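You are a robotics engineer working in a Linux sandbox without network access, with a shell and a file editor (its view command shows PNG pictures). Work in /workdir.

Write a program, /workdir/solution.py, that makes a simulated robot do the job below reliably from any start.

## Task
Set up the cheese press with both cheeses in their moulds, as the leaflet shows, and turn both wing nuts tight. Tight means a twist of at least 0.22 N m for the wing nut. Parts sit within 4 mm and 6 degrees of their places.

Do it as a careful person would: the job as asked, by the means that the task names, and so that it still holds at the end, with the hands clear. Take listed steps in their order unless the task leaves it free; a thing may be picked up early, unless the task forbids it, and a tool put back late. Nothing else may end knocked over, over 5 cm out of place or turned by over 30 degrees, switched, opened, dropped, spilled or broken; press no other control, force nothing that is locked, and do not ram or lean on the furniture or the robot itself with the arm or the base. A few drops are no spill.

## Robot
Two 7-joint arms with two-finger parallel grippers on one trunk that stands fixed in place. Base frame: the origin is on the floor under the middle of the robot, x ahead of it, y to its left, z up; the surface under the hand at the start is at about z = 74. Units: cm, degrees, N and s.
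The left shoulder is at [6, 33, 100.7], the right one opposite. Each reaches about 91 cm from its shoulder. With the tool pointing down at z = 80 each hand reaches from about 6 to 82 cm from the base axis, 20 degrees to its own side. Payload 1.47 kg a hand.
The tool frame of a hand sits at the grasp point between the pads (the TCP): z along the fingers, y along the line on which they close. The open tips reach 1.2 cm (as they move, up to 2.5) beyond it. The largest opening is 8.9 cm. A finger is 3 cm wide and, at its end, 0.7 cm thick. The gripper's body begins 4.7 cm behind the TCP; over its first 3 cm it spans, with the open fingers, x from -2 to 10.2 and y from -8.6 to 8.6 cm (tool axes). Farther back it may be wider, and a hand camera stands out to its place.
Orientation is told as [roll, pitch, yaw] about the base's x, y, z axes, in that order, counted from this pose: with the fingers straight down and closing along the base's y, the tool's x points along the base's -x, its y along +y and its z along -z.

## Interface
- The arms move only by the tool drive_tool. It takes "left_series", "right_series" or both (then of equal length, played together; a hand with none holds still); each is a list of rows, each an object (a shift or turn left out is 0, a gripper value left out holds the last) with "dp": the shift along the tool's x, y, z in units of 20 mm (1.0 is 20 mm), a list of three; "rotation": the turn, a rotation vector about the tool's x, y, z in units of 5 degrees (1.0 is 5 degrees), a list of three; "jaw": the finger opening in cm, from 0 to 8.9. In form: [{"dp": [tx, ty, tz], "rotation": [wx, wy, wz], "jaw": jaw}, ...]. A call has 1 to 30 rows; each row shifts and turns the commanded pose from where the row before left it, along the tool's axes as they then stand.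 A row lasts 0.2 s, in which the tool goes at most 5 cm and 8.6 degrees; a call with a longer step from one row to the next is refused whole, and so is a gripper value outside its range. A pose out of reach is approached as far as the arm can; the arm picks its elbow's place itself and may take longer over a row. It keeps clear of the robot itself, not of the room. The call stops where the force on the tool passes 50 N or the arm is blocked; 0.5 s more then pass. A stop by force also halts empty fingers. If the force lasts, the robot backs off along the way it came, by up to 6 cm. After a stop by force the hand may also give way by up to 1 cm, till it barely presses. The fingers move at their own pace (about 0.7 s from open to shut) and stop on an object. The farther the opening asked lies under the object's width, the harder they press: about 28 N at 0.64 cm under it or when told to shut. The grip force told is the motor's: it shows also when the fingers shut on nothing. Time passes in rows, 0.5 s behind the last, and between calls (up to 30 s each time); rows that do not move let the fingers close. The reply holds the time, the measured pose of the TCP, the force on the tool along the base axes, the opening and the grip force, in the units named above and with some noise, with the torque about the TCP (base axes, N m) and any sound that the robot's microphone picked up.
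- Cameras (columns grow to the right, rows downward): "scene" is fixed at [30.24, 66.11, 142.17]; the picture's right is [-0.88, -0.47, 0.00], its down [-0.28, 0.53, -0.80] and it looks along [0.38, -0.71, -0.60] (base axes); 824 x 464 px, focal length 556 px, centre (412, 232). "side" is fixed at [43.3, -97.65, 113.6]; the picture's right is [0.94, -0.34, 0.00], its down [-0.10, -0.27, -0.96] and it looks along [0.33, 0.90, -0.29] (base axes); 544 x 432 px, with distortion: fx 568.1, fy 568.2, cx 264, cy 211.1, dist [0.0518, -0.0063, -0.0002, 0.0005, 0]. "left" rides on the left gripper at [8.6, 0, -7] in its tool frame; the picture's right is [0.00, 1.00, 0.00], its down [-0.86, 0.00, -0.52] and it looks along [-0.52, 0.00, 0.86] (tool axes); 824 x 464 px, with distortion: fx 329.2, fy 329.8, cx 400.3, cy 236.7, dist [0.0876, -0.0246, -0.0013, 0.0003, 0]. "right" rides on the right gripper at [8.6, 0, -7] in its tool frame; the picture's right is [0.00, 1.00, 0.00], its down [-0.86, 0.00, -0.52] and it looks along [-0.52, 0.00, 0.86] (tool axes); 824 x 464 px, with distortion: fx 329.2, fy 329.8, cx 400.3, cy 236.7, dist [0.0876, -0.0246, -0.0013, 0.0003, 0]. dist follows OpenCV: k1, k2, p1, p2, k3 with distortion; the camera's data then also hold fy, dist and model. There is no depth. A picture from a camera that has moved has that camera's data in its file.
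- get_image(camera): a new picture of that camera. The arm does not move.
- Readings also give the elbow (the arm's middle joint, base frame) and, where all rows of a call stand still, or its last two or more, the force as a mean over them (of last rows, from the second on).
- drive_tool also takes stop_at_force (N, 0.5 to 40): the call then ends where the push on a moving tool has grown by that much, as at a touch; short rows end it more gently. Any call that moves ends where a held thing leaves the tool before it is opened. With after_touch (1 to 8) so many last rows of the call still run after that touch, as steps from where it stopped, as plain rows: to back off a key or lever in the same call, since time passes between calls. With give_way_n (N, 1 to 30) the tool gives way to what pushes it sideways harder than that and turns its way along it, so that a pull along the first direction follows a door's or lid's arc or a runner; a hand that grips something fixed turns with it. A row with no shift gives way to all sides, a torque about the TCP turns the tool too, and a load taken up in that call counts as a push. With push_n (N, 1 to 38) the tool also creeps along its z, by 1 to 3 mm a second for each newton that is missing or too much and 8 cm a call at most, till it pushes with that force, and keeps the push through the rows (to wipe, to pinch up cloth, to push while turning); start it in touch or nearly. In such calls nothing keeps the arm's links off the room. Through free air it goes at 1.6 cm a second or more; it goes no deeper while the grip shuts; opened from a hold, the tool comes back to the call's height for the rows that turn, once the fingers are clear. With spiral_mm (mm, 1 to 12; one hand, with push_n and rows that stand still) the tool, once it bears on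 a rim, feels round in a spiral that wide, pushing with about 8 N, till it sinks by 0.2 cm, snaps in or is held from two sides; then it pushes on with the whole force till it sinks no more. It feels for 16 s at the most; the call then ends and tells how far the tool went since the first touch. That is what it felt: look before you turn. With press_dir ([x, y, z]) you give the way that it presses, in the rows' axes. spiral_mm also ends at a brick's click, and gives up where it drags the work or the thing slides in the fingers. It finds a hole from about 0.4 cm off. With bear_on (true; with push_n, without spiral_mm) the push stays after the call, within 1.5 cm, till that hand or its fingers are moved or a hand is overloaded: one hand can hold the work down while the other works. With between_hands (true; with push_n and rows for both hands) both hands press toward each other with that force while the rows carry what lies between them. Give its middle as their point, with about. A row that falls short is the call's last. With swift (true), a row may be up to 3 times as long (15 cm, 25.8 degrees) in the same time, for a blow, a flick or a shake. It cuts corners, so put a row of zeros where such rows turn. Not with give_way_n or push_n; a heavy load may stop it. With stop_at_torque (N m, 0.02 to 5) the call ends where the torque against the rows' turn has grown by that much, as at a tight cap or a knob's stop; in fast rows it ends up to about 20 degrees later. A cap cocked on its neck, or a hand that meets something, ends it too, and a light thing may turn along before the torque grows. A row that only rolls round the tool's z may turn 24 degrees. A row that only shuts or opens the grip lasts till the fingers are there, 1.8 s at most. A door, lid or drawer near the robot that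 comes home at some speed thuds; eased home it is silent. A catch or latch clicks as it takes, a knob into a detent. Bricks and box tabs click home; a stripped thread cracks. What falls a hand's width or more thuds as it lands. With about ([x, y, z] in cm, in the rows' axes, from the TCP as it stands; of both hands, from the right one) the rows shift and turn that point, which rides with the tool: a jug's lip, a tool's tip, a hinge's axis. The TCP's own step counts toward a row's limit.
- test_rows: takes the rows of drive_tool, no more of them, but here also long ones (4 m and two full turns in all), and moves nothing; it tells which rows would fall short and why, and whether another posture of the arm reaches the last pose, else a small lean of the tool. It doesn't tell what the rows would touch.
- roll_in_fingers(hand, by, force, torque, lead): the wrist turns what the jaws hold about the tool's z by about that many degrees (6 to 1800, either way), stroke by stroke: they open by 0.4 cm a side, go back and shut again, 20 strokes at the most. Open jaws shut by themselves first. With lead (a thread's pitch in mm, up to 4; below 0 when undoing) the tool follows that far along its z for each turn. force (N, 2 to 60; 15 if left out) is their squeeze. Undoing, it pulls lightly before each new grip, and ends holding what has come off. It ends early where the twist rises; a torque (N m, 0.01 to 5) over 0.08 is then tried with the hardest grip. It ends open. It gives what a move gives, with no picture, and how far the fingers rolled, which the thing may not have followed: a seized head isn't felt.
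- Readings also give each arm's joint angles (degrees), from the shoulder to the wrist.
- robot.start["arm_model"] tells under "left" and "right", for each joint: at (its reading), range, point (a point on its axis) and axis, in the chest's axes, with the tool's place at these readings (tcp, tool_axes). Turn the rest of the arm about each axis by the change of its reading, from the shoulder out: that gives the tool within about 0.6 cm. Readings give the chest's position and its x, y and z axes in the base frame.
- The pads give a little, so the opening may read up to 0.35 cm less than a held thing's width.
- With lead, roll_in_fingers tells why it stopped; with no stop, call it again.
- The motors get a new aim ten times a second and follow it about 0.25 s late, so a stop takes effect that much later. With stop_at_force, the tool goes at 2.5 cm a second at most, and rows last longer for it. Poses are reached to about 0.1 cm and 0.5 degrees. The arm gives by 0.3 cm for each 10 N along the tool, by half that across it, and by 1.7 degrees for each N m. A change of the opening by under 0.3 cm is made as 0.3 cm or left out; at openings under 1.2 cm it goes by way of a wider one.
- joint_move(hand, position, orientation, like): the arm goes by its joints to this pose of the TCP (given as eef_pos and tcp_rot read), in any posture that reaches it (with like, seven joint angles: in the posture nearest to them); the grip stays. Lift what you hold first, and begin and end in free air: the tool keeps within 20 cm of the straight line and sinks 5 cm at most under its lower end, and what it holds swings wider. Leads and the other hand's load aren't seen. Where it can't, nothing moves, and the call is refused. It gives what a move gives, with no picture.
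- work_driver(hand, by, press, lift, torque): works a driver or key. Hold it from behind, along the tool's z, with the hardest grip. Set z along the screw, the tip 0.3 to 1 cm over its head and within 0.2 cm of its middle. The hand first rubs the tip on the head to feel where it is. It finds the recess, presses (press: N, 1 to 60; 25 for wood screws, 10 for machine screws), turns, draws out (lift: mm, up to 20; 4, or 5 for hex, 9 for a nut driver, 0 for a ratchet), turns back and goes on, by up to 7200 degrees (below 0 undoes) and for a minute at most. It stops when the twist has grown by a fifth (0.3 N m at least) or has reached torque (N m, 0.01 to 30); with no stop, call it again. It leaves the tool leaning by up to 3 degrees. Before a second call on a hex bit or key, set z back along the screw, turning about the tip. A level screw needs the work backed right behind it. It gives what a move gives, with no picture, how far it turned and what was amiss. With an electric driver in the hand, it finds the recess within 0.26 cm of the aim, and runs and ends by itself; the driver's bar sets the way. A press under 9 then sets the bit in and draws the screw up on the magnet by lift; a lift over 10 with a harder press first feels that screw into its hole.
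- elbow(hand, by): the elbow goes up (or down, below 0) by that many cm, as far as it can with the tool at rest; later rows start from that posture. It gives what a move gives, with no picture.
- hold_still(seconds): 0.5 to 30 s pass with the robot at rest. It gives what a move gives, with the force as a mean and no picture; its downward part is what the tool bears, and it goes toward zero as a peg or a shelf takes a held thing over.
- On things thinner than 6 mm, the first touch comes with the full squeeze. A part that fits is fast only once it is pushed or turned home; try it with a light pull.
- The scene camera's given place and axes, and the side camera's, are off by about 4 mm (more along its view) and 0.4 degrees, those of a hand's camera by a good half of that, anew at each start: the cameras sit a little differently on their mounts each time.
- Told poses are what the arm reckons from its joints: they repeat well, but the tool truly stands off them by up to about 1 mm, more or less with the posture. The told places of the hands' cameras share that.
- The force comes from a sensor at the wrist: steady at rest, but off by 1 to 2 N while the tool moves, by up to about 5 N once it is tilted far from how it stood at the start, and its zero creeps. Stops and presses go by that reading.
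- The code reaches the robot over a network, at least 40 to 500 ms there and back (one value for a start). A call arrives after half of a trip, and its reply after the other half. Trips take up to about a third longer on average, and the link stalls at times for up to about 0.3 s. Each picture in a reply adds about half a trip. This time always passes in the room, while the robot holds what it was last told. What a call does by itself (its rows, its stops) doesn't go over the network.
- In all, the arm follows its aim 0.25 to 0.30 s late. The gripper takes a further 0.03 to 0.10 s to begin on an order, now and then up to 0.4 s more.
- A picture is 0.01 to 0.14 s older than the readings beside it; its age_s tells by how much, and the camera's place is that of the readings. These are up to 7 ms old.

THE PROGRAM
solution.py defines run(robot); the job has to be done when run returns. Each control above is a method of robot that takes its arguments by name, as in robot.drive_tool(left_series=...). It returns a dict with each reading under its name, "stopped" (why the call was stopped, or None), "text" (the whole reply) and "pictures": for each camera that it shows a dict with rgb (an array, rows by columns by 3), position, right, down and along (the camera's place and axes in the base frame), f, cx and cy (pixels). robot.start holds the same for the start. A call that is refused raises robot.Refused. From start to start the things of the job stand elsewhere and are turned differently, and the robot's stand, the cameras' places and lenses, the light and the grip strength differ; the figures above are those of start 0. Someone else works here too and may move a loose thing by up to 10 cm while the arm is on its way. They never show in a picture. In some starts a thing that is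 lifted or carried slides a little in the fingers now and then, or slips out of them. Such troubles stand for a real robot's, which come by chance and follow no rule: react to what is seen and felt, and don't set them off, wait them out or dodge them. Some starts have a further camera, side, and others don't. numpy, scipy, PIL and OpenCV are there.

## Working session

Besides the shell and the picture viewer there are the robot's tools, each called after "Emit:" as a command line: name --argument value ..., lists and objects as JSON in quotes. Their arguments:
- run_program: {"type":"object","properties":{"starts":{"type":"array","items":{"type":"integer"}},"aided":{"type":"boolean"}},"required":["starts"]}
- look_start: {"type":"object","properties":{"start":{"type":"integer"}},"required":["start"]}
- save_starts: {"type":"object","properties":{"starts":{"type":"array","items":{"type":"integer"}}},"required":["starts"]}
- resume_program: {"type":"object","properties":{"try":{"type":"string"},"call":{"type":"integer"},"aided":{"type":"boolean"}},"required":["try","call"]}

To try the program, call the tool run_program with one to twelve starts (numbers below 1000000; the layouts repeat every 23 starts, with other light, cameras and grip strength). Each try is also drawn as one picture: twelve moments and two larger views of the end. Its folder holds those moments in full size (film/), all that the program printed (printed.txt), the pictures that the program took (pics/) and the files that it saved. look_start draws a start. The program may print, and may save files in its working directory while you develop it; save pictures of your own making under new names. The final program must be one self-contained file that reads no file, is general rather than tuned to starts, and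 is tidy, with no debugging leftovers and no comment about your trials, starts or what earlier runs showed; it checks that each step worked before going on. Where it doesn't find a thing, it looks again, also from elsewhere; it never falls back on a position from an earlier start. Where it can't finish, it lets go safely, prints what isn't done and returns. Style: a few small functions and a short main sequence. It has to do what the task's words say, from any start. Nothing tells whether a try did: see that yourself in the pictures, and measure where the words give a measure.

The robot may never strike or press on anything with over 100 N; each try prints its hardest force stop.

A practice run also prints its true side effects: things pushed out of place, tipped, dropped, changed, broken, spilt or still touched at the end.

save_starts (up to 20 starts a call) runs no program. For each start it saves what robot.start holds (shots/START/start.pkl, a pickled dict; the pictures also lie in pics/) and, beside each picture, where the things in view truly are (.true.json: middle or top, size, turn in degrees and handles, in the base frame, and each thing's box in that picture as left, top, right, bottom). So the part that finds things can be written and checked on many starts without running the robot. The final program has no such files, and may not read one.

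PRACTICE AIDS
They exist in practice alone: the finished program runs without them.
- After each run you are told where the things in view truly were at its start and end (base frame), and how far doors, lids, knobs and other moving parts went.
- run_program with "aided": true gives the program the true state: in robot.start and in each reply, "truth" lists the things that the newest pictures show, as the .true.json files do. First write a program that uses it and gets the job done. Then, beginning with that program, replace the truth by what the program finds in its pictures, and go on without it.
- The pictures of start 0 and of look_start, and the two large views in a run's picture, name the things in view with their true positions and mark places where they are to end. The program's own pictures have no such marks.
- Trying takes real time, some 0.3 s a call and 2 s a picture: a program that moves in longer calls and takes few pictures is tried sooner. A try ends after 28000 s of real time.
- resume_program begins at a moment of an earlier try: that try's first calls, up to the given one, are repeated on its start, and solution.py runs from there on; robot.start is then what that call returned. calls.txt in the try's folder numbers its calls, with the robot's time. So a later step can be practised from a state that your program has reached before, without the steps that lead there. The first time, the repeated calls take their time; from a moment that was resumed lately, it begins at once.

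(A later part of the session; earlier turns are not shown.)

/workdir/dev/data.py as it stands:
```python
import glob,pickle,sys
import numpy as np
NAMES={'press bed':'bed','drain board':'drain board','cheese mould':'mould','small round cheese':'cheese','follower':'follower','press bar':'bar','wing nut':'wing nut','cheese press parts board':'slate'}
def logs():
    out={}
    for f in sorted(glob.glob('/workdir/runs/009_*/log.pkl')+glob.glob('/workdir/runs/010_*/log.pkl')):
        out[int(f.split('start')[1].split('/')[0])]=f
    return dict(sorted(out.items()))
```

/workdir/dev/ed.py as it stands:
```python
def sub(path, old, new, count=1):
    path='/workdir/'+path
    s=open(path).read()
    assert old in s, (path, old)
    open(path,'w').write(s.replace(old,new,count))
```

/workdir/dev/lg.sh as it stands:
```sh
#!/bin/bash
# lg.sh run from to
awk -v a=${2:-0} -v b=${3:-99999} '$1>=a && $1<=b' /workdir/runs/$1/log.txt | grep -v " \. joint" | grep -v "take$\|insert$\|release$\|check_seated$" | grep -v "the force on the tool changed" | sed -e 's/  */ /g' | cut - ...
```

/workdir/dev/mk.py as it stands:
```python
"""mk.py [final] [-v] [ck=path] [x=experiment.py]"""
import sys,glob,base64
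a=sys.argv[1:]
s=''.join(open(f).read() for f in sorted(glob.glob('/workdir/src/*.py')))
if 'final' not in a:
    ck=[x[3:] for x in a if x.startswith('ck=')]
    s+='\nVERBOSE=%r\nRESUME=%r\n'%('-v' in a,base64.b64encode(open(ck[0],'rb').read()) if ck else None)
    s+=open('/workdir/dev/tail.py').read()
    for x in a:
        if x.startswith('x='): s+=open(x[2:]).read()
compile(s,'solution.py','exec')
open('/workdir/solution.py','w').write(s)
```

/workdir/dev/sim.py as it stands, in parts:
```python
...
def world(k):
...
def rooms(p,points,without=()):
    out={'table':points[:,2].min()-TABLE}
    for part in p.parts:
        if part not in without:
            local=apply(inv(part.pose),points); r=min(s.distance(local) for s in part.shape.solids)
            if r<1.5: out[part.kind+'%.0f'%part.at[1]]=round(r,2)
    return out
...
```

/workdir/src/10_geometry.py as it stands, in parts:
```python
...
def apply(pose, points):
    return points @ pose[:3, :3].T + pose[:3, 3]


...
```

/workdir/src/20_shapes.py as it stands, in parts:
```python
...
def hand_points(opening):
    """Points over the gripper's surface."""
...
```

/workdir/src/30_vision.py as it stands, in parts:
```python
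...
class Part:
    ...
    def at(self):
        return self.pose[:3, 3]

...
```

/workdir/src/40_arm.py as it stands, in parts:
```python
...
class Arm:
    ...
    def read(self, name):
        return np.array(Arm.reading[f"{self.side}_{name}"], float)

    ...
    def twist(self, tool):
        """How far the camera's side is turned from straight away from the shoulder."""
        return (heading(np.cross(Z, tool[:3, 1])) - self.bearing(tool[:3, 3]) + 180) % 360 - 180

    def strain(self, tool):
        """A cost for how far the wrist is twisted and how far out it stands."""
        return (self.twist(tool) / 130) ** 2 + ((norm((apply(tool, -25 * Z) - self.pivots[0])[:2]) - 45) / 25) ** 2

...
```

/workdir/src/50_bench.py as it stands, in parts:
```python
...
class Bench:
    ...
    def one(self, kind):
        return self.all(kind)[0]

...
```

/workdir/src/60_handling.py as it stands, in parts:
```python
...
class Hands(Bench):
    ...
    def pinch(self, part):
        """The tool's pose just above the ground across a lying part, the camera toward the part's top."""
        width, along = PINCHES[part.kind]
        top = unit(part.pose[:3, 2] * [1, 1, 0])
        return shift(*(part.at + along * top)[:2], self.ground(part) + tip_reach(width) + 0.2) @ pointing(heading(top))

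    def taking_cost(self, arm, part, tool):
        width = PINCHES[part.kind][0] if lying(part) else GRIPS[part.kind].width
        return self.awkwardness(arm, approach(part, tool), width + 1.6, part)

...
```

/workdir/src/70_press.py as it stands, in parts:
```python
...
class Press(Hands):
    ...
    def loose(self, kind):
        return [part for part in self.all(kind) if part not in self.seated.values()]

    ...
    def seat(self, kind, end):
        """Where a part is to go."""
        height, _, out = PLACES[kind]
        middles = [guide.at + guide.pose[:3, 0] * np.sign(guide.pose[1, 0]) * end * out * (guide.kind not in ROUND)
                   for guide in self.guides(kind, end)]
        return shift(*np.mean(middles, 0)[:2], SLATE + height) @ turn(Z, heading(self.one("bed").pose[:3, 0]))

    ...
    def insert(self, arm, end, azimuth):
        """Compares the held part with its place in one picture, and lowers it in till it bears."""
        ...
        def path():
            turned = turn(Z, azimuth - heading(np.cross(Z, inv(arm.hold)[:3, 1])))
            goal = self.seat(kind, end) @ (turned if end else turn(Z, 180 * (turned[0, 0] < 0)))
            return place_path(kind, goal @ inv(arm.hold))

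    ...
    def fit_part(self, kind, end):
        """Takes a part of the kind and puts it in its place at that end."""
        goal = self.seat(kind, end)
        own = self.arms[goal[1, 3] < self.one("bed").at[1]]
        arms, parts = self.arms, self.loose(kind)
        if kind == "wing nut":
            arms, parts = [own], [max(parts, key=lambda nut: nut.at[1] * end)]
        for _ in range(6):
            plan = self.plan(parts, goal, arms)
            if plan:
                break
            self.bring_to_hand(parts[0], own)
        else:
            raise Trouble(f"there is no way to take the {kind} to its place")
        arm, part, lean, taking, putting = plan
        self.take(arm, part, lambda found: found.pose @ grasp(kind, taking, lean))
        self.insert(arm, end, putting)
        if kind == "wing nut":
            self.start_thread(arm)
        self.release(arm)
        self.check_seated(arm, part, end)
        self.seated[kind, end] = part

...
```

View /workdir/start0/pics/000_scene.png

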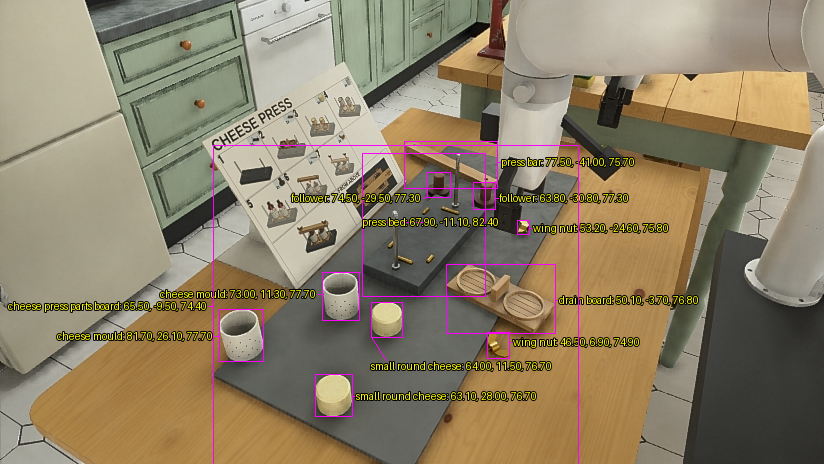

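```bash
cd /workdir && python3 - <<'E'
import sys; sys.path.insert(0,'dev')
from ed import sub
sub('src/70_press.py','own = self.arms[goal[1, 3] < self.one("bed").at[1]]','own = self.arms[end < 0]')
E
cat dev/off.py | head -40
cat > tmp/p2.py <<'E'
exec(open('/workdir/dev/sim.py').read())
STEPS = [("drain board", 0), ("cheese", -1), ("cheese", 1), ("mould", -1), ("mould", 1), ("follower", 1),("follower", -1), ("bar", 0)]
class Done(Exception): pass
for k in map(int,sys.argv[1:]):
    p=world(k); row=[]; t=time.time()
    for kind,end in STEPS:
        goal=p.seat(kind,end); part=p.loose(kind)[0]
        part.pose=goal; p.seated[kind,end]=part
    for end in (-1,1):
        own=p.arms[end<0]; nut=max(p.loose('wing nut'),key=lambda n:n.at[1]*end)
        tool=p.pinch(nut)
        costs=[a.strain(tool)+p.taking_cost(a,nut,tool) for a in p.arms]
        print(k,end,nut.at,'tilt %.0f'%nut.tilt,'tw',['%.0f'%a.twist(tool) for a in p.arms],np.array(costs),rooms(p,apply(tool,hand_points(6.2)),[nut]),flush=True)
        p.seated['wing nut',end]=nut
E
OMP_NUM_THREADS=1 python3 tmp/p2.py $(seq 0 22)
```

```text
import sys,time,pickle; sys.path[:0]=['/workdir/dev']
from data import *
import glob
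for f in sorted(glob.glob('/workdir/src/[1-8]*.py')): exec(compile(open(f).read(),f,'exec'))
np.set_printoptions(suppress=True,linewidth=200,precision=2)
class FakeArm:
    def __init__(s,side): s.side=side; s.mount=np.eye(4); s.robot=s
    def get_image(s,camera): return {'pictures':{camera:s.rec['pic']}}
    def view(s,rec):
        s.rec=rec; s.pose=rec['tool']; s.gap=rec['gap']; v=View(s); v.rec=rec; v.tag=rec['tag']; return v
def load(k):
    L=pickle.load(open(logs()[k],'rb')); arms={s:FakeArm(s) for s in('left','right')}
    V=[arms[l['side']].view(l) for l in L]
    for a in arms.values(): a.grey=np.median([v.grey() for v in V if v.arm is a and v.tag=='survey'],0)
    return arms,V
MID={'bed':7.55,'drain board':1.9,'mould':2.8,'cheese':1.8,'follower':2.4,'bar':.8,'wing nut':1.2,'slate':.45}
def err(part,truth):
    T=[t for t in truth if NAMES.get(t['name'])==part.kind]
    if not T: return None
    c=apply(part.pose,Z*MID[part.kind]); t=min(T,key=lambda t:norm(c-t['centre']))
    dy=(heading(part.pose[:3,0])-t['yaw']+90)%180-90 if part.kind not in('cheese','mould','follower') else 0
    return np.r_[c-t['centre'],dy,part.tilt-t['tilt']]
def draw(v,parts,scale=1):
    im=cv2.resize(v.rgb[:,:,::-1].clip(0,255).astype(np.uint8),None,fx=scale,fy=scale,interpolation=cv2.INTER_CUBIC)
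    for p in parts:
        P,n,m,w=v.trace(p,parts,1)
        for (a,b),mm,ww in zip((v.project(P)+.5)*scale-.5,m,w): cv2.circle(im,(int(round(a)),int(round(b))),1 if scale>1.5 else 0,(0,255,0) if abs(mm)<1 and ww>.3 else (0,0,255),-1)
    return im
0 -1 [ 52.01 -24.45  75.8 ] tilt 90 tw ['43', '-17'] [ inf 2.68] {'table': np.float64(1.3780011943374717), 'slate-10': np.float64(0.48), 'bar-11': np.float64(0.61)}
0 1 [47.12  7.93 74.9 ] tilt 90 tw ['-87', '-165'] [inf inf] {'table': np.float64(0.478001194337466), 'slate-10': np.float64(-0.42)}
1 -1 [ 43.16 -15.82  75.79] tilt 131 tw ['-107', '173'] [inf inf] {'table': np.float64(0.478001194337466), 'slate0': np.float64(-0.06)}
1 1 [51.74 32.55 75.8 ] tilt 90 tw ['126', '71'] [ 2. inf] {'table': np.float64(1.3780011943374717), 'slate0': np.float64(0.48)}
2 -1 [ 52.83 -19.73  75.8 ] tilt 90 tw ['34', '-28'] [ inf 1.16] {'table': np.float64(1.3780011943374717), 'slate-4': np.float64(0.48)}
2 1 [54.46 12.67 75.8 ] tilt 90 tw ['5', '-60'] [inf inf] {'table': np.float64(1.3780011943374717), 'slate-4': np.float64(0.48), 'bar-4': np.float64(-0.33), 'bed-4': np.float64(1.3)}
3 -1 [ 48.63 -31.75  75.8 ] tilt 90 tw ['67', '10'] [ inf 1.07] {'table': np.float64(1.3780011943374717), 'slate-10': np.float64(0.48)}
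3 1 [53.72 13.06 75.8 ] tilt 90 tw ['170', '102'] [2.81 2.37] {'table': np.float64(1.3780011943374717), 'slate-10': np.float64(0.48)}
4 -1 [ 41.34 -34.22  74.9 ] tilt 90 tw ['-176', '121'] [inf inf] {'table': np.float64(0.478001194337466), 'slate-10': np.float64(-0.42)}
4 1 [47.05 16.39 75.8 ] tilt 90 tw ['143', '71'] [2.28 1.99] {'table': np.float64(1.3780011943374717), 'slate-10': np.float64(0.48)}
5 -1 [ 56.15 -22.25  75.8 ] tilt 90 tw ['-85', '-146'] [ inf 2.35] {'table': np.float64(1.3780011943374717), 'slate0': np.float64(0.48)}
5 1 [58.23 39.44 75.8 ] tilt 90 tw ['-77', '-125'] [1.51  inf] {'table': np.float64(1.3780011943374717), 'slate0': np.float64(0.48)}
6 -1 [ 49.59 -13.5   75.8 ] tilt 90 tw ['-65', '-136'] [1.93 2.16] {'table': np.float64(1.3780011943374717), 'slate6': np.float64(0.48)}
6 1 [53.13 16.52 75.8 ] tilt 90 tw ['-128', '164'] [2.04 3.37] {'table': np.float64(1.3780011943374717), 'slate6': np.float64(0.48)}
7 -1 [ 40.42 -14.1   74.9 ] tilt 90 tw ['143', '59'] [inf inf] {'table': np.float64(0.478001194337466), 'slate0': np.float64(-0.42)}
7 1 [52.93 24.35 75.8 ] tilt 90 tw ['114', '54'] [1.83  inf] {'table': np.float64(1.3780011943374717), 'slate0': np.float64(0.48)}
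8 -1 [ 54.66 -12.2   75.8 ] tilt 90 tw ['-49', '-114'] [2.04 1.9 ] {'table': np.float64(1.3780011943374717), 'slate4': np.float64(0.48)}
8 1 [54.77 39.86 75.8 ] tilt 90 tw ['143', '95'] [2.29  inf] {'table': np.float64(1.3780011943374717), 'slate4': np.float64(0.48)}
9 -1 [ 46.41 -24.65  75.8 ] tilt 90 tw ['-146', '144'] [3.54 2.34] {'table': np.float64(1.3780011943374717), 'slate-9': np.float64(0.48)}
9 1 [40.28 13.7  74.9 ] tilt 90 tw ['115', '34'] [inf inf] {'table': np.float64(0.478001194337466), 'slate-9': np.float64(-0.42)}
10 -1 [ 43.42 -20.97  75.8 ] tilt 90 tw ['-64', '-137'] [2.05 2.25] {'table': np.float64(1.3780011943374717), 'slate-0': np.float64(0.48)}
10 1 [ 40.45 -10.55  74.9 ] tilt 90 tw ['94', '11'] [inf inf] {'table': np.float64(0.478001194337466), 'slate-0': np.float64(-0.42)}
11 -1 [ 47.46 -23.09  75.8 ] tilt 90 tw ['-139', '151'] [3.05 2.44] {'table': np.float64(1.3780011943374717), 'slate-4': np.float64(0.48)}
11 1 [46.65  8.62 75.8 ] tilt 90 tw ['-178', '103'] [ inf 1.94] {'table': np.float64(1.3780011943374717), 'slate-4': np.float64(0.48)}
12 -1 [ 40.99 -20.54  74.9 ] tilt 90 tw ['-46', '-121'] [inf inf] {'table': np.float64(0.478001194337466), 'slate-4': np.float64(-0.42)}
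12 1 [42.25 20.97 74.9 ] tilt 90 tw ['-57', '-133'] [inf inf] {'table': np.float64(0.478001194337466), 'slate-4': np.float64(-0.42)}
13 -1 [ 52.21 -23.63  75.8 ] tilt 90 tw ['42', '-19'] [ inf 1.11] {'table': np.float64(1.3780011943374717), 'slate0': np.float64(0.48)}
13 1 [47.29 18.13 74.9 ] tilt 90 tw ['165', '93'] [inf inf] {'table': np.float64(0.478001194337466), 'slate0': np.float64(-0.23)}
14 -1 [48.52 -4.   75.8 ] tilt 90 tw ['130', '55'] [2.36 1.47] {'table': np.float64(1.3780011943374717), 'slate-4': np.float64(0.48), 'wing nut2': np.float64(1.13)}
14 1 [51.26  1.78 75.8 ] tilt 90 tw ['90', '20'] [1.7  1.41] {'table': np.float64(1.3780011943374717), 'slate-4': np.float64(0.48)}
15 -1 [ 44.99 -19.51  74.9 ] tilt 90 tw ['-44', '-115'] [inf inf] {'table': np.float64(0.478001194337466), 'slate-10': np.float64(-0.07)}
15 1 [46.72 10.57 74.85] tilt 83 tw ['20', '-53'] [inf inf] {'table': np.float64(0.478001194337466), 'slate-10': np.float64(-0.42)}
16 -1 [ 44.87 -23.62  74.9 ] tilt 90 tw ['123', '53'] [inf inf] {'table': np.float64(0.478001194337466), 'slate-4': np.float64(-0.42)}
16 1 [49.8  19.01 75.8 ] tilt 90 tw ['40', '-25'] [1.17 2.44] {'table': np.float64(1.3780011943374717), 'slate-4': np.float64(0.48)}
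17 -1 [ 41.67 -11.63  74.9 ] tilt 90 tw ['-50', '-132'] [inf inf] {'table': np.float64(0.478001194337466), 'slate1': np.float64(-0.42)}
17 1 [40.28 22.03 74.9 ] tilt 90 tw ['55', '-17'] [inf inf] {'table': np.float64(0.478001194337466), 'slate1': np.float64(-0.42)}
18 -1 [ 47.1  -19.39  75.8 ] tilt 90 tw ['-151', '136'] [3.02 2.16] {'table': np.float64(1.3780011943374717), 'slate6': np.float64(0.48)}
18 1 [53.88 43.81 75.8 ] tilt 90 tw ['177', '131'] [inf inf] {'table': np.float64(1.3780011943374717), 'slate6': np.float64(0.48)}
19 -1 [46.61 -4.95 74.9 ] tilt 90 tw ['-102', '178'] [inf inf] {'table': np.float64(0.478001194337466), 'slate5': np.float64(-0.42)}
19 1 [55.26 34.1  75.8 ] tilt 90 tw ['89', '38'] [1.56  inf] {'table': np.float64(1.3780011943374717), 'slate5': np.float64(0.48)}
20 -1 [45.  -9.4 75.8] tilt 90 tw ['-36', '-114'] [1.47 1.82] {'table': np.float64(1.3780011943374717), 'slate10': np.float64(0.48)}
20 1 [52.74 -3.41 75.8 ] tilt 90 tw ['51', '-17'] [inf inf] {'table': np.float64(1.3780011943374717), 'slate10': np.float64(0.48), 'bar11': np.float64(-0.62), 'bed11': np.float64(-0.08)}
21 -1 [ 46.81 -28.11  75.8 ] tilt 90 tw ['-24', '-85'] [ inf 1.51] {'table': np.float64(1.3780011943374717), 'slate-4': np.float64(0.48)}
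21 1 [40.8  12.58 74.9 ] tilt 90 tw ['-144', '130'] [2.33 2.23] {'table': np.float64(0.478001194337466)}
22 -1 [ 39.9  -19.43  74.9 ] tilt 90 tw ['33', '-42'] [inf inf] {'table': np.float64(0.478001194337466), 'slate-4': np.float64(-0.42)}
22 1 [47.1   9.96 75.8 ] tilt 90 tw ['30', '-43'] [1.14 1.58] {'table': np.float64(1.3780011943374717), 'slate-4': np.float64(0.48)}
```

```bash
cd /workdir && python3 dev/mk.py && echo ok
```

```text
ok
```

Emit:
run_program --starts '[0,1,5,12]' --aided true

```text
start 0: the program ran to its end; ended at 160 s after 70 calls; force stops 0; side effects: cp cheese1 is still touched; picture: runs/016_start0/film.png
truly, at the start (base frame, cm): press bed middle [67.9, -11.1, 82.4], turned 87.0 degrees; drain board middle [50.1, -3.7, 76.8], turned -9.0 degrees; cheese mould middle [73.0, 11.3, 77.7], turned 93.0 degrees; small round cheese middle [64.0, 11.5, 76.7], turned -90.0 degrees; follower middle [74.5, -29.5, 77.3], turned -90.0 degrees; cheese mould middle [81.7, 26.1, 77.7], turned -3.0 degrees; small round cheese middle [63.1, 28.0, 76.7], turned -120.0 degrees; follower middle [63.8, -30.8, 77.3], turned -68.0 degrees; press bar middle [77.5, -41.0, 75.7], turned -17.0 degrees; wing nut middle [46.5, 6.9, 74.9], turned -31.0 degrees; wing nut middle [53.2, -24.6, 75.8], turned 83.0 degrees; cheese press parts board middle [65.5, -9.5, 74.4], turned -90.0 degrees
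truly, at the end (base frame, cm): press bed middle [67.9, -11.1, 82.4], turned 87.0 degrees; drain board middle [67.9, -11.1, 79.5], turned -92.0 degrees; cheese mould middle [73.0, 11.3, 77.7], turned 93.0 degrees; small round cheese middle [64.0, 11.5, 76.7], turned -90.0 degrees; follower middle [74.5, -29.5, 77.3], turned -90.0 degrees; cheese mould middle [81.7, 26.1, 77.7], turned -3.0 degrees; small round cheese middle [63.2, 28.0, 97.4], turned -120.0 degrees; follower middle [63.8, -30.8, 77.3], turned -68.0 degrees; press bar middle [77.5, -41.0, 75.7], turned -17.0 degrees; wing nut middle [46.5, 6.9, 74.9], turned -31.0 degrees; wing nut middle [53.3, -24.3, 75.8], turned 83.0 degrees; sponge middle [58.5, -75.5, 89.6]
65 refused
66 refused
67 refused
67 trouble insert a move was refused: it found no way there; nothing moved
68 refused
69 refused
70 refused
70 trouble set_down a move was refused: it found no way there; nothing moved
, line 930, in set_down
    self.travel(arm, shift(0, 0, 1.5) @ tool(best))
    ~~~~~~~~~~~^^^^^^^^^^^^^^^^^^^^^^^^^^^^^^^^^^^^
  File "solution.py", line 644, in travel
    arm.swing(arm.hover(goal))
    ~~~~~~~~~^^^^^^^^^^^^^^^^^
  File "solution.py", line 521, in swing
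    self.swing(shift(4 * unit((self.pivots[0] - goal[:3, 3]) * [1, 1, 0]) + 2 * Z) @ goal, detours - 1)
    ~~~~~~~~~~^^^^^^^^^^^^^^^^^^^^^^^^^^^^^^^^^^^^^^^^^^^^^^^^^^^^^^^^^^^^^^^^^^^^^^^^^^^^^^^^^^^^^^^^^
  File "solution.py", line 521, in swing
    self.swing(shift(4 * unit((self.pivots[0] - goal[:3, 3]) * [1, 1, 0]) + 2 * Z) @ goal, detours - 1)
    ~~~~~~~~~~^^^^^^^^^^^^^^^^^^^^^^^^^^^^^^^^^^^^^^^^^^^^^^^^^^^^^^^^^^^^^^^^^^^^^^^^^^^^^^^^^^^^^^^^^
  File "solution.py", line 520, in swing
    raise Trouble(f"a move was refused: {refusal}")
<run_path>.Trouble: a move was refused: it found no way there; nothing moved

calls 70 sim 158.0 real 196

start 1: the program ran to its end; ended at 1312 s after 610 calls; force stops 0; side effects: cp nut0 is still touched; picture: runs/016_start1/film.png
truly, at the start (base frame, cm): press bed middle [64.0, 0.5, 82.4], turned -90.0 degrees; drain board middle [44.7, -0.9, 76.8], turned 111.0 degrees; cheese mould middle [67.7, 22.2, 77.7], turned 50.0 degrees; small round cheese middle [59.0, 21.5, 76.7], turned -90.0 degrees; follower middle [72.5, -18.5, 77.3], turned 73.0 degrees; cheese mould middle [71.6, 36.5, 77.7], turned 169.0 degrees; small round cheese middle [59.0, 38.2, 76.7], turned -76.0 degrees; follower middle [60.0, -19.5, 77.3], turned -90.0 degrees; press bar middle [66.0, -34.9, 75.7], turned 154.0 degrees; wing nut middle [51.0, 33.5, 75.8], turned -142.0 degrees; wing nut middle [42.3, -16.1, 75.0], turned -72.0 degrees; cheese press parts board middle [60.5, 0.5, 74.4], turned -90.0 degrees
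truly, at the end (base frame, cm): press bed middle [64.0, 0.5, 82.4], turned -90.0 degrees; drain board middle [64.0, 0.6, 79.5], turned 90.0 degrees; cheese mould middle [64.1, -4.2, 81.4], turned -16.0 degrees; small round cheese middle [64.0, 5.4, 80.4], turned -74.0 degrees; follower middle [64.2, -4.1, 84.6], turned 59.0 degrees; cheese mould middle [64.1, 5.4, 81.4], turned -139.0 degrees; small round cheese middle [64.0, -4.2, 80.4], turned -41.0 degrees; follower middle [64.1, 5.4, 84.6], turned -73.0 degrees; press bar middle [64.1, 0.5, 88.3], turned -90.0 degrees; wing nut middle [60.2, 12.2, 93.1], turned -180.0 degrees; wing nut middle [64.0, -11.1, 89.4], turned 88.0 degrees; cheese press parts board middle [60.5, 0.5, 74.4], turned -90.0 degrees; cheese press leaflet middle [88.3, -2.4, 87.3], turned -90.0 degrees; sponge middle [53.5, -65.5, 89.6]; coffee bean beaker middle [39.0, -75.0, 92.0], turned 90.0 degrees
182 trouble check_seated the follower does not sit in its place
273 refused
274 refused
326 refused
496 trouble insert the wing nut does not go into its place
534 trouble insert the wing nut does not go into its place
572 trouble insert the wing nut does not go into its place
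610 trouble insert the wing nut does not go into its place
Traceback (most recent call last):
  File "solution.py", line 1292, in run
    try: (EXPERIMENT if 'EXPERIMENT' in globals() else final_run)(robot)
         ~~~~~~~~~~~~~~~~~~~~~~~~~~~~~~~~~~~~~~~~~~~~~~~~~~~~~~~~^^^^^^^
  File "solution.py", line 1195, in run
    press.fit_part(kind, end)
    ~~~~~~~~~~~~~~^^^^^^^^^^^
  File "solution.py", line 1244, in f
    try: r=inner(s,*a,**k)
           ~~~~~^^^^^^^^^^
  File "solution.py", line 1140, in fit_part
    self.insert(arm, end, putting)
    ~~~~~~~~~~~^^^^^^^^^^^^^^^^^^^
  File "solution.py", line 1244, in f
    try: r=inner(s,*a,**k)
           ~~~~~^^^^^^^^^^
  File "solution.py", line 1105, in insert
    raise Trouble(f"the {kind} does not go into its place")
<run_path>.Trouble: the wing nut does not go into its place

calls 610 sim 1311.7 real 1601

start 5: the program ran to its end; ended at 1485 s after 602 calls; force stops 0; side effects: none; picture: runs/016_start5/film.png
truly, at the start (base frame, cm): press bed middle [69.0, 0.5, 82.4], turned -90.0 degrees; drain board middle [48.1, 19.3, 76.8], turned 9.0 degrees; cheese mould middle [72.9, 20.5, 77.7], turned 52.0 degrees; small round cheese middle [63.6, 19.8, 76.7], turned -19.0 degrees; follower middle [75.1, -18.1, 77.3], turned 46.0 degrees; cheese mould middle [80.8, 29.6, 77.7], turned -19.0 degrees; small round cheese middle [64.0, 31.0, 76.7], turned -90.0 degrees; follower middle [65.0, -19.5, 77.3], turned -90.0 degrees; press bar middle [69.9, -38.2, 75.7], turned -81.0 degrees; wing nut middle [58.6, 38.3, 75.8], turned 18.0 degrees; wing nut middle [55.3, -23.1, 75.8], turned -45.0 degrees; cheese press parts board middle [65.5, 0.5, 74.4], turned -90.0 degrees
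truly, at the end (base frame, cm): press bed middle [69.0, 0.5, 82.4], turned -90.0 degrees; drain board middle [69.1, 0.5, 79.5], turned 90.0 degrees; cheese mould middle [69.1, -4.2, 81.4], turned 4.0 degrees; small round cheese middle [69.1, 5.2, 80.4], turned -2.0 degrees; follower middle [69.2, -4.1, 84.6], turned 13.0 degrees; cheese mould middle [69.1, 5.3, 81.4], turned 50.0 degrees; small round cheese middle [69.1, -4.3, 80.4], turned -67.0 degrees; follower middle [69.1, 5.3, 84.6], turned -76.0 degrees; press bar middle [69.1, 0.5, 88.3], turned 90.0 degrees; wing nut middle [57.2, 20.7, 76.1], turned -170.0 degrees; wing nut middle [69.0, -11.1, 89.4], turned -91.0 degrees; cheese press parts board middle [65.5, 0.5, 74.4], turned -90.0 degrees; sponge middle [58.5, -65.5, 89.6]; coffee bean beaker middle [44.0, -75.0, 92.0], turned 90.0 degrees; cheese press leaflet middle [92.7, 0.5, 87.3], turned -90.0 degrees
180 trouble check_seated the follower does not sit in its place
196 trouble insert the press is not seen where it was
209 trouble take the follower is not where it was
209 search follower
276 heard: thud
276 trouble set_down the wing nut slipped out of the fingers
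276 search wing nut
301 trouble set_down the wing nut slipped out of the fingers
301 search wing nut
508 trouble insert the wing nut does not go into its place
546 trouble insert the wing nut does not go into its place
584 trouble insert the wing nut does not go into its place
602 heard: thud
602 trouble insert the wing nut slipped out of the fingers
olist(), "rotation": (way[3:] @ a / count / 5).tolist()}
           ~~~~~~~~~^^^^^^^^^^^^^^^^^^^^^^^^^^^^^^^^^^^^^^^^^^^^^^^^^^^^^^^^^^^^^^^^^^^^^^^^^^^^^^^^^^^^^^^^^^^^
                      for a in axes] + [STILL], **options)
                      ^^^^^^^^^^^^^^^^^^^^^^^^^^^^^^^^^^^^
  File "solution.py", line 528, in play
    return any(self.call("drive_tool", **{f"{self.side}_series": rows[first:first + 30]}, **options)
               for first in range(0, len(rows), 30))
  File "solution.py", line 528, in <genexpr>
    return any(self.call("drive_tool", **{f"{self.side}_series": rows[first:first + 30]}, **options)
               ~~~~~~~~~^^^^^^^^^^^^^^^^^^^^^^^^^^^^^^^^^^^^^^^^^^^^^^^^^^^^^^^^^^^^^^^^^^^^^^^^^^^^
  File "solution.py", line 506, in call
    raise Trouble(f"the {part.kind} slipped out of the fingers", part)
<run_path>.Trouble: the wing nut slipped out of the fingers

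calls 602 sim 1485.1 real 1768

start 12: the program ran to its end; ended at 1111 s after 527 calls; force stops 0; side effects: none; picture: runs/016_start12/film.png
truly, at the start (base frame, cm): press bed middle [64.0, -4.5, 82.4], turned -90.0 degrees; drain board middle [47.1, 5.7, 76.8], turned -174.0 degrees; cheese mould middle [68.4, 14.1, 77.7], turned 1.0 degrees; small round cheese middle [59.0, 16.5, 76.7], turned -90.0 degrees; follower middle [71.3, -25.5, 77.3], turned -70.0 degrees; cheese mould middle [67.5, 34.0, 77.7], turned 137.0 degrees; small round cheese middle [78.3, 26.6, 76.5], turned 168.0 degrees; follower middle [57.6, -22.8, 77.3], turned 71.0 degrees; press bar middle [60.5, -34.5, 75.7], turned 0.0 degrees; wing nut middle [42.5, 19.8, 74.9], turned 12.0 degrees; wing nut middle [40.7, -21.7, 74.9], turned -14.0 degrees; cheese press parts board middle [60.5, -4.5, 74.4], turned -90.0 degrees
truly, at the end (base frame, cm): press bed middle [64.0, -4.5, 82.4], turned -90.0 degrees; drain board middle [64.1, -4.4, 79.5], turned -90.0 degrees; cheese mould middle [64.2, 0.4, 81.4], turned 118.0 degrees; small round cheese middle [64.1, -9.2, 80.4], turned -49.0 degrees; follower middle [64.2, -9.1, 84.6], turned -74.0 degrees; cheese mould middle [64.2, -9.1, 81.4], turned 56.0 degrees; small round cheese middle [64.1, 0.4, 80.4], turned 154.0 degrees; follower middle [64.2, 0.4, 84.6], turned 104.0 degrees; press bar middle [64.1, -4.5, 88.2], turned 90.0 degrees; wing nut middle [42.5, 19.8, 74.9], turned 12.0 degrees; wing nut middle [64.0, -16.1, 89.4], turned 89.0 degrees; cheese press parts board middle [60.5, -4.5, 74.4], turned -90.0 degrees
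144 trouble take the follower is not where it was
144 search follower
192 trouble check_seated the follower does not sit in its place
224 trouble insert the follower does not go into its place
252 trouble check_seated the follower does not sit in its place
374 trouble insert the wing nut does not go into its place
509 trouble shove the wing nut can't be got at
515 trouble shove the wing nut can't be got at
521 trouble shove the wing nut can't be got at
527 trouble shove the wing nut can't be got at
Traceback (most recent call last):
  File "solution.py", line 1292, in run
    try: (EXPERIMENT if 'EXPERIMENT' in globals() else final_run)(robot)
         ~~~~~~~~~~~~~~~~~~~~~~~~~~~~~~~~~~~~~~~~~~~~~~~~~~~~~~~~^^^^^^^
  File "solution.py", line 1195, in run
    press.fit_part(kind, end)
    ~~~~~~~~~~~~~~^^^^^^^^^^^
  File "solution.py", line 1244, in f
    try: r=inner(s,*a,**k)
           ~~~~~^^^^^^^^^^
  File "solution.py", line 1135, in fit_part
    self.bring_to_hand(parts[0], own)
    ~~~~~~~~~~~~~~~~~~^^^^^^^^^^^^^^^
  File "solution.py", line 998, in bring_to_hand
    self.shove(part)
    ~~~~~~~~~~^^^^^^
  File "solution.py", line 1244, in f
    try: r=inner(s,*a,**k)
           ~~~~~^^^^^^^^^^
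  File "solution.py", line 974, in shove
    raise Trouble(f"the {part.kind} can't be got at")
<run_path>.Trouble: the wing nut can't be got at

calls 527 sim 1110.8 real 1391
```

```bash
cd /workdir; dev/lg.sh 016_start0 50 70 | cut -c1-260; grep REFUSED runs/016_start0/log.txt | cut -c1-400; echo; grep REFUSED runs/016_start1/log.txt | cut -c1-400
```

```text
 52 126 refit drain board [ 67.92 -11.05 77.6 ] y87.8 t0.0 s0.86 err [ 0.02 0.05 -0. ] yaw -0.2 tilt 0
 52 126 refit bed [ 67.9 -11.03 74.9 ] y87.3 t0.0 s0.54 err [-0. 0.07 0.05] yaw 0.3 tilt 0
 52 126 == cheese -1
 52 126 plan ('left', array([63.07, 28. , 74.9 ]), (38, 0, 285))
 59 148 refit cheese [63.11 27.99 74.9 ] y2.2 t0.0 s0.86 err [ 0.01 -0.01 0. ] yaw 0.0 tilt 0
 65 158 REFUSED joint_move {'hand': 'left', 'position': [62.95560895508327, -16.889106324398647, 99.5], 'orientation': [1.2722218725854067e-14, 38.0, -167.70917254455821]
 66 158 REFUSED joint_move {'hand': 'left', 'position': [59.94665633652281, -14.253541083457314, 101.5], 'orientation': [1.2722218725854067e-14, 38.0, -167.70917254455821
 67 158 REFUSED joint_move {'hand': 'left', 'position': [56.93770371796234, -11.617975842515982, 103.5], 'orientation': [1.2722218725854067e-14, 38.0, -167.70917254455821
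 67 158 TROUBLE in insert a move was refused: it found no way there; nothing moved
 67 158 recover
 67 158 set_down
 68 158 REFUSED joint_move {'hand': 'left', 'position': [60.281541141466015, 26.581626944750024, 99.5], 'orientation': [1.2722218725854067e-14, 38.0, 173.2657083214132], 
 69 158 REFUSED joint_move {'hand': 'left', 'position': [56.3091385658171, 27.050687470671665, 101.5], 'orientation': [1.2722218725854067e-14, 38.0, 173.2657083214132], '
 70 158 REFUSED joint_move {'hand': 'left', 'position': [52.33673599016819, 27.519747996593306, 103.5], 'orientation': [1.2722218725854067e-14, 38.0, 173.2657083214132], 
 70 158 TROUBLE in set_down a move was refused: it found no way there; nothing moved
 70 158 Traceback (most recent call last):
  65   158      REFUSED joint_move {'hand': 'left', 'position': [62.95560895508327, -16.889106324398647, 99.5], 'orientation': [1.2722218725854067e-14, 38.0, -167.70917254455821], 'like': [50.64840750797168, 48.490799831741114, -1.4314027849522455, 51.90761289676698, -35.807547802103954, 64.62722817043932, 73.58251851281175]} it found no way there; nothing moved
  66   158      REFUSED joint_move {'hand': 'left', 'position': [59.94665633652281, -14.253541083457314, 101.5], 'orientation': [1.2722218725854067e-14, 38.0, -167.70917254455821], 'like': [51.057280494695064, 36.1724718555311, -1.3149044107286771, 68.78726049735545, -37.56931861754434, 61.192067393584836, 76.95884967086278]} it found no way there; nothing moved
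  67   158      REFUSED joint_move {'hand': 'left', 'position': [56.93770371796234, -11.617975842515982, 103.5], 'orientation': [1.2722218725854067e-14, 38.0, -167.70917254455821], 'like': [51.54463977043778, 26.316581013336528, -1.1444852396098815, 80.64463404405471, -38.63491588451499, 59.97630537336154, 78.89520500477462]} it found no way there; nothing moved
  68   158      REFUSED joint_move {'hand': 'left', 'position': [60.281541141466015, 26.581626944750024, 99.5], 'orientation': [1.2722218725854067e-14, 38.0, 173.2657083214132], 'like': [6.736315862137512, -5.796007453344768, 0.0013544387980662777, 135.83658284765232, 0.006995671859191284, 11.959760121457709, -0.004990917853307867]} it found no way there; nothing moved
  69   158      REFUSED joint_move {'hand': 'left', 'position': [56.3091385658171, 27.050687470671665, 101.5], 'orientation': [1.2722218725854067e-14, 38.0, 173.2657083214132], 'like': [6.7360200740533385, -15.380949464238064, 0.0013890402204518005, 141.73813560861524, 0.007486184214474403, 15.637901417325251, -0.0055468725740488774]} it found no way there; nothing moved
  70   158      REFUSED joint_move {'hand': 'left', 'position': [52.33673599016819, 27.519747996593306, 103.5], 'orientation': [1.2722218725854067e-14, 38.0, 173.2657083214132], 'like': [6.735521723040453, -25.41390744827654, 0.0014560412763389317, 146.64870216018025, 0.007809413628893533, 20.766004762647515, -0.006024160505564973]} it found no way there; nothing moved

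 273   583      REFUSED joint_move {'hand': 'left', 'position': [47.74512107733816, -3.361927628709455, 99.5], 'orientation': [1.2722218725854067e-14, 68.0, 169.34428543540497], 'like': [49.99117171684057, -2.5493196491672516, 0.37122890491778, 134.12775282813018, -108.06568495806246, 38.52851482734275, 129.9219253522602]} it found no way there; nothing moved
 274   583      REFUSED joint_move {'hand': 'left', 'position': [44.72855398398962, -0.7350810455746974, 101.5], 'orientation': [1.2722218725854067e-14, 68.0, 169.34428543540497], 'like': [48.91033668978745, -12.180778375446012, 2.2225484591799463, 141.23630784628568, -104.10463772350032, 38.080134319308634, 125.90764589998855]} it found no way there; nothing moved
 326   698      REFUSED joint_move {'hand': 'left', 'position': [36.0, 42.0, 106.0], 'orientation': [1.2722218725854067e-14, 0.0, 180.0], 'like': [-16.72102184250213, -32.4830559522717, -0.001244179266388446, 131.23380704634502, -0.007935101780916777, 81.24525556001966, -16.722169298386998]} it found no way there; nothing moved
```

```bash
cd /workdir && dev/lg.sh 016_start1 150 500
```

```text
 155 347 refit follower [60.84 3.48 86.08] y14.8 t1.6 s0.76 err [ 0.1 -0.13 -0.12] yaw 0.0 tilt 1
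 155 347 refit mould [64.03 5.22 78.6 ] y47.4 t0.0 s0.79 err [ 0.03 -0.18 0. ] yaw 0.0 tilt 0
 158 357 feel left 0.40 follower [64.13 5.23 82.09] y14.9 t0.2 s0.76 err [ 0.03 -0.16 -0.11] yaw 0.0 tilt 1
 161 360 refit follower [64.15 5.26 82.2 ] y14.4 t0.0 s0.71 err [ 0.05 -0.14 0. ] yaw 0.0 tilt 0
 161 360 refit mould [64.07 5.21 78.6 ] y48.9 t0.0 s0.84 err [ 0.07 -0.19 0. ] yaw 0.0 tilt 0
 161 360 == follower -1
 161 360 plan ('right', array([ 72.45, -18.63, 74.9 ]), (25, 15, 270))
 167 372 refit follower [ 72.5 -18.57 74.9 ] y1.2 t0.0 s0.76 err [ 0. -0.07 0. ] yaw 0.0 tilt 0
 176 388 refit follower [60.34 -4.45 86.25] y-16.3 t0.0 s0.71 err [ 0.04 -0.15 -0.05] yaw 0.0 tilt 0
 176 388 refit mould [64.04 -4.44 78.6 ] y-59.7 t0.0 s0.75 err [ 0.04 -0.14 0. ] yaw 0.0 tilt 0
 179 398 feel left 0.47 follower [64.05 -4.41 82.17] y-16.3 t0.0 s0.71 err [-0.05 -0.21 -0.03] yaw 0.0 tilt 0
 182 401 refit follower [63.59 -4.23 82.93] y-16.4 t5.6 s0.72 err [-0.28 -0.05 0.72] yaw 0.0 tilt 0
 182 401 refit mould [64.06 -4.45 78.6 ] y-63.6 t0.0 s0.86 err [ 0.06 -0.15 0. ] yaw 0.0 tilt 0
 182 401 TROUBLE in check_seated the follower does not sit in its place
 182 401 recover
 182 401 == follower -1
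 182 401 plan ('right', array([63.59, -4.23, 82.93]), (25, 15, 270))
 188 413 refit follower [63.79 -4.36 82.93] y-15.8 t5.6 s0.71 err [-0.08 -0.18 0.72] yaw 0.0 tilt 0
 197 427 refit follower [60.65 -4.52 85.43] y-14.5 t4.7 s0.76 err [-0.04 -0.11 -0.17] yaw 0.0 tilt 6
 197 427 refit mould [64.07 -4.4 78.6 ] y-64.3 t0.0 s0.82 err [-0.03 -0.1 0. ] yaw 0.0 tilt 0
 200 437 feel left 0.39 follower [64.1 -4.41 82.09] y-14.7 t0.2 s0.76 err [ 0. -0.21 -0.11] yaw 0.0 tilt 0
 203 440 refit follower [64.1 -4.41 82.2 ] y-14.9 t0.0 s0.70 err [ 0. -0.21 0. ] yaw 0.0 tilt 0
 203 440 refit mould [64.08 -4.41 78.6 ] y-66.4 t0.0 s0.85 err [-0.02 -0.11 0. ] yaw 0.0 tilt 0
 203 440 == bar 0
 203 440 plan ('right', array([ 65.93, -35.03, 74.9 ]), (30, 180, 0))
 209 452 refit bar [ 65.88 -34.98 74.9 ] y153.9 t0.0 s0.94 err [-0.12 -0.08 0. ] yaw -0.1 tilt 0
 217 468 refit bar [60.34 0.48 92.01] y-89.9 t0.0 s0.87 err [ 0.04 -0.02 0.01] yaw 0.1 tilt 0
 217 468 refit bed [63.99 0.45 74.9 ] y89.9 t0.0 s0.50 err [-0.01 -0.05 0.05] yaw -0.1 tilt 0
 220 477 feel left 1.51 bar [63.98 0.4 88.01] y-90.1 t0.1 s0.87 err [0.08 0.01 0.01] yaw -0.1 tilt 0
 223 481 refit bar [60.25 0.39 92.03] y-90.1 t0.0 s0.87 err [ 0.05 -0.01 0.03] yaw -0.1 tilt 0
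 223 481 refit bed [63.96 0.38 74.9 ] y89.9 t0.0 s0.51 err [-0.04 -0.12 0.05] yaw -0.1 tilt 0
 226 488 feel left 3.19 bar [64. 0.39 89.69] y-90.1 t0.0 s0.87 err [ 0.1 -0.11 -0.01] yaw -0.1 tilt 0
 229 491 refit bar [60.28 0.42 92.03] y-90.1 t0.0 s0.87 err [ 0.08 -0.08 0.03] yaw -0.1 tilt 0
 229 491 refit bed [63.96 0.44 74.9 ] y89.7 t0.0 s0.49 err [-0.04 -0.06 0.05] yaw -0.3 tilt 0
 233 504 feel left 0.50 bar [64.05 0.38 86.99] y-90.4 t0.0 s0.87 err [ 0.05 -0.02 -0.01] yaw -0.4 tilt 0
 236 506 refit bar [64. 0.36 87. ] y-90.4 t0.0 s0.90 err [ 0. -0.04 0. ] yaw -0.4 tilt 0
 236 506 refit bed [63.98 0.46 74.9 ] y89.8 t0.0 s0.51 err [-0.02 -0.04 0.05] yaw -0.2 tilt 0
 236 506 == wing nut -1
 236 506 plan None
 236 506 inspect
 243 519 refit wing nut [ 43.07 -15.89 75.77] y-71.5 t129.6 s0.80 err [-0.01 -0.06 0.1 ] yaw 0.5 tilt 130
 243 519 shove
 252 542 plan None
 252 542 inspect
 259 555 refit wing nut [ 39.61 -12.88 75.46] y-82.8 t119.6 s0.87 err [-0.02 -0.13 0.06] yaw 0.2 tilt 120
 265 568 refit wing nut [ 39.63 -12.83 75.48] y-81.4 t120.1 s0.90 err [-0. -0.07 0.07] yaw 1.6 tilt 120
 268 574 feel left 0.46 None
 271 580 set_down
 273 583 REFUSED joint_move {'hand': 'left', 'position': [47.74512107733816, -3.361927628709455, 99.5], 'orientation': [1.2722218725854067e-14, 68.0, 169.34428543540497],
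 274 583 REFUSED joint_move {'hand': 'left', 'position': [44.72855398398962, -0.7350810455746974, 101.5], 'orientation': [1.2722218725854067e-14, 68.0, 169.34428543540497
 280 600 feel left 1.49 wing nut [47.74 -3.35 75.59] y78.0 t51.9 s0.90 err [-0.13 -0.12 0.03] yaw -2.0 tilt 52
 282 603 plan None
 282 603 inspect
 288 615 refit wing nut [49.2 -3.59 76.32] y79.5 t120.0 s0.76 err [ 0.02 -0.08 0.02] yaw 0.5 tilt 120
 288 615 shove
 297 638 plan None
 297 638 inspect
 304 651 refit wing nut [46.84 0.46 75.8 ] y35.5 t88.9 s0.91 err [ 0.03 -0.12 0.02] yaw -0.5 tilt 90
 310 662 refit wing nut [46.83 0.48 75.88] y35.3 t92.4 s0.90 err [ 0.04 -0.09 0.03] yaw -0.7 tilt 90
 313 669 feel left 0.47 None
 316 674 set_down
 321 690 feel left 1.57 wing nut [48.15 0.55 75.35] y97.9 t24.1 s0.90 err [-0.06 -0.12 0.14] yaw -0.1 tilt 22
 323 693 plan ('right', array([48.15, 0.55, 74.9 ]), (0, 0, 315))
 326 698 REFUSED joint_move {'hand': 'left', 'position': [36.0, 42.0, 106.0], 'orientation': [1.2722218725854067e-14, 0.0, 180.0], 'like': [-16.72102184250213, -32.483055
 332 712 refit wing nut [48.25 0.47 74.9 ] y103.5 t0.0 s0.85 err [ 0.05 -0.13 0. ] yaw -0.5 tilt 0
 340 727 refit wing nut [ 61.29 -13.93 91.98] y45.5 t0.0 s0.88 err [-0.01 -0.13 -0.02] yaw -0.5 tilt 0
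 340 727 refit bar [64.02 0.34 87. ] y-90.6 t0.0 s0.92 err [ 0.02 -0.06 0. ] yaw -0.6 tilt 0
 340 727 refit bed [64.12 0.45 74.9 ] y89.5 t0.0 s0.67 err [ 0.12 -0.05 0.05] yaw -0.5 tilt 0
 343 735 feel left 0.37 wing nut [ 63.98 -11.2 89.27] y45.0 t0.0 s0.88 err [-0.02 -0.1 -0.03] yaw -0.0 tilt 0
 343 735 start_thread
 348 743 refit wing nut [ 64.05 -11.27 89.4 ] y-15.4 t0.0 s0.89 err [ 0.05 -0.17 0.1 ] yaw -0.4 tilt 0
 348 743 refit bar [63.93 0.25 87. ] y-90.5 t0.0 s0.95 err [-0.07 -0.25 0. ] yaw -0.5 tilt 0
 348 743 == -1
 355 756 roll 79 tw -115 T [0. 0.1 0.02] F [-0.4 -0.4 0.5] 2.24 False [([64.0, -11.1, 90.4], -65.0)]
 359 764 roll 208 tw -115 T [-0.01 0.06 0.02] F [0.2 0.3 0. ] 2.24 False [([64.0, -11.1, 90.4], 116.0)]
 363 772 roll 208 tw -115 T [-0.01 0.05 0.03] F [ 0.2 0.3 -0.4] 2.28 False [([64.0, -11.1, 90.3], -64.0)]
 367 782 roll 208 tw -115 T [0.05 0.04 0.02] F [ 1. 0.5 -1. ] 2.21 False [([64.0, -11.1, 90.3], 115.0)]
 371 790 roll 208 tw -115 T [-0.05 0.03 0.02] F [ 0.5 -0.8 -0.5] 2.24 False [([64.0, -11.1, 90.2], -65.0)]
 375 799 roll 208 tw -115 T [0. 0.04 0.02] F [-0.5 0.2 0.1] 2.24 False [([64.0, -11.1, 90.1], 116.0)]
 379 808 roll 208 tw -115 T [ 0.01 -0.03 0.02] F [-0.6 0.1 -0.6] 2.28 False [([64.0, -11.1, 90.1], -64.0)]
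 383 816 roll 208 tw -115 T [ 0. -0.01 0.01] F [-0.6 0. 0.1] 2.21 False [([64.0, -11.1, 90.0], 115.0)]
 387 826 roll 208 tw -115 T [-0.03 -0.04 0.01] F [-0.5 0.3 -0.2] 2.24 False [([64.0, -11.1, 89.9], -65.0)]
 392 842 roll 208 tw -115 T [0.02 0.01 0.02] F [ 0.2 -0.1 -0.4] 2.24 False [([64.0, -11.1, 89.9], 116.0)]
 397 859 roll 208 tw -115 T [ 0.06 -0.01 0.01] F [ 0. -0.3 -0.3] 2.28 False [([64.0, -11.1, 89.8], -64.0)]
 402 876 roll 208 tw -115 T [ 0.07 -0.01 0.02] F [ 0.1 -0.2 -0.3] 2.21 False [([64.0, -11.1, 89.8], 115.0)]
 407 893 roll 208 tw -115 T [0.06 0.03 0.02] F [ 0.3 -0.4 -0.4] 2.24 False [([64.0, -11.1, 89.7], -64.0)]
 412 910 roll 208 tw -115 T [0.05 0.02 0.01] F [ 0.1 -0.1 -0.3] 2.28 False [([64.0, -11.1, 89.6], 116.0)]
 417 926 roll 208 tw -115 T [0.02 0.02 0.02] F [ 0.4 0. -0.6] 2.21 False [([64.0, -11.1, 89.6], -65.0)]
 422 942 roll 208 tw -115 T [0.05 0.08 0.02] F [ 0. -0.6 0. ] 2.24 False [([64.0, -11.1, 89.5], 116.0)]
 427 960 roll 208 tw -115 T [0.04 0.05 0.02] F [ 0.1 -0.1 -0.4] 2.28 False [([64.0, -11.1, 89.4], -64.0)]
 432 976 roll 208 tw -115 T [0.07 0.03 0.03] F [-0.2 -0.2 0.1] 2.24 False [([64.0, -11.1, 89.4], 115.0)]
 436 982 . drive r {'stop_at_torque': 0.12} [63.96, -11.24, 91.84] gap 2.24 17.1 F [1.0, -1.3, -0.6] T [0.1, 0.09, 0.59] stopped in row 14 (right hand): the torque grew b
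 436 986 roll 208 tw 37 T [0.1 0.09 0.59] F [ 1. -1.3 -0.6] 2.24 True [([64.0, -11.1, 89.4], 88.0)]
 439 989 refit wing nut [ 63.89 -11.41 87.83] y88.6 t1.4 s0.89 err [-0.1 -0.28 -0.37] yaw 0.6 tilt 0
 439 989 == wing nut 1
 439 989 plan None
 439 989 inspect
 446 1002 refit wing nut [51.99 32.63 75.24] y-142.8 t87.4 s0.88 err [ 0.07 -0.01 -0.51] yaw -0.8 tilt 90
 452 1013 refit wing nut [52.04 32.62 75.86] y-142.5 t92.5 s0.91 err [ 0.1 -0.04 0.01] yaw -0.5 tilt 90
 455 1020 feel left 0.47 None
 458 1024 set_down
 463 1040 feel left 1.43 wing nut [60.2 32.34 75.2 ] y134.2 t24.6 s0.91 err [-0.06 -0.21 -0.01] yaw -0.8 tilt 22
 465 1043 plan ('left', array([60.2 , 32.34, 74.9 ]), (0, 180, 315))
 471 1057 refit wing nut [60.28 32.41 74.9 ] y139.0 t0.0 s0.93 err [ 0.08 -0.09 0. ] yaw -0.0 tilt 0
 479 1073 refit wing nut [61.43 9.24 91.99] y-135.1 t0.0 s0.88 err [-0.07 -0.16 -0.01] yaw -0.1 tilt 0
 479 1073 refit bar [64.03 0.38 87. ] y-89.5 t0.0 s0.67 err [-0.07 -0.12 -0.5 ] yaw 0.5 tilt 5
 479 1073 refit bed [63.9 0.45 74.9 ] y89.8 t0.0 s0.59 err [-0.1 -0.05 0.05] yaw -0.2 tilt 0
 482 1080 feel left 1.16 wing nut [63.97 11.99 90.06] y-135.1 t0.0 s0.88 err [-0.03 -0.21 -0.04] yaw -0.1 tilt 0
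 485 1083 refit wing nut [61.33 9.44 92.01] y-135.2 t0.0 s0.88 err [-0.07 -0.16 0.01] yaw -0.2 tilt 0
 485 1083 refit bar [64.03 0.4 87. ] y-89.5 t0.0 s0.68 err [-0.07 -0.1 -0.5 ] yaw 0.5 tilt 5
 485 1083 refit bed [63.9 0.44 74.9 ] y89.8 t0.0 s0.58 err [-0.1 -0.06 0.05] yaw -0.2 tilt 0
 488 1089 feel left 1.17 wing nut [63.95 12. 90.07] y-135.2 t0.0 s0.88 err [-0.05 -0.2 -0.03] yaw -0.2 tilt 0
 491 1092 refit wing nut [61.37 9.37 92.03] y-135.1 t0.0 s0.88 err [-0.03 -0.13 0.03] yaw -0.1 tilt 0
 491 1092 refit bar [64.04 0.37 87. ] y-89.6 t0.0 s0.65 err [-0.06 -0.13 -0.5 ] yaw 0.4 tilt 5
 491 1092 refit bed [63.91 0.44 74.9 ] y89.8 t0.0 s0.58 err [-0.09 -0.06 0.05] yaw -0.2 tilt 0
 494 1099 feel left 1.17 wing nut [63.95 11.95 90.07] y-135.1 t0.0 s0.88 err [-0.05 -0.15 -0.03] yaw -0.1 tilt 0
 496 1102 TROUBLE in insert the wing nut does not go into its place
 496 1102 recover
 496 1102 set_down
```

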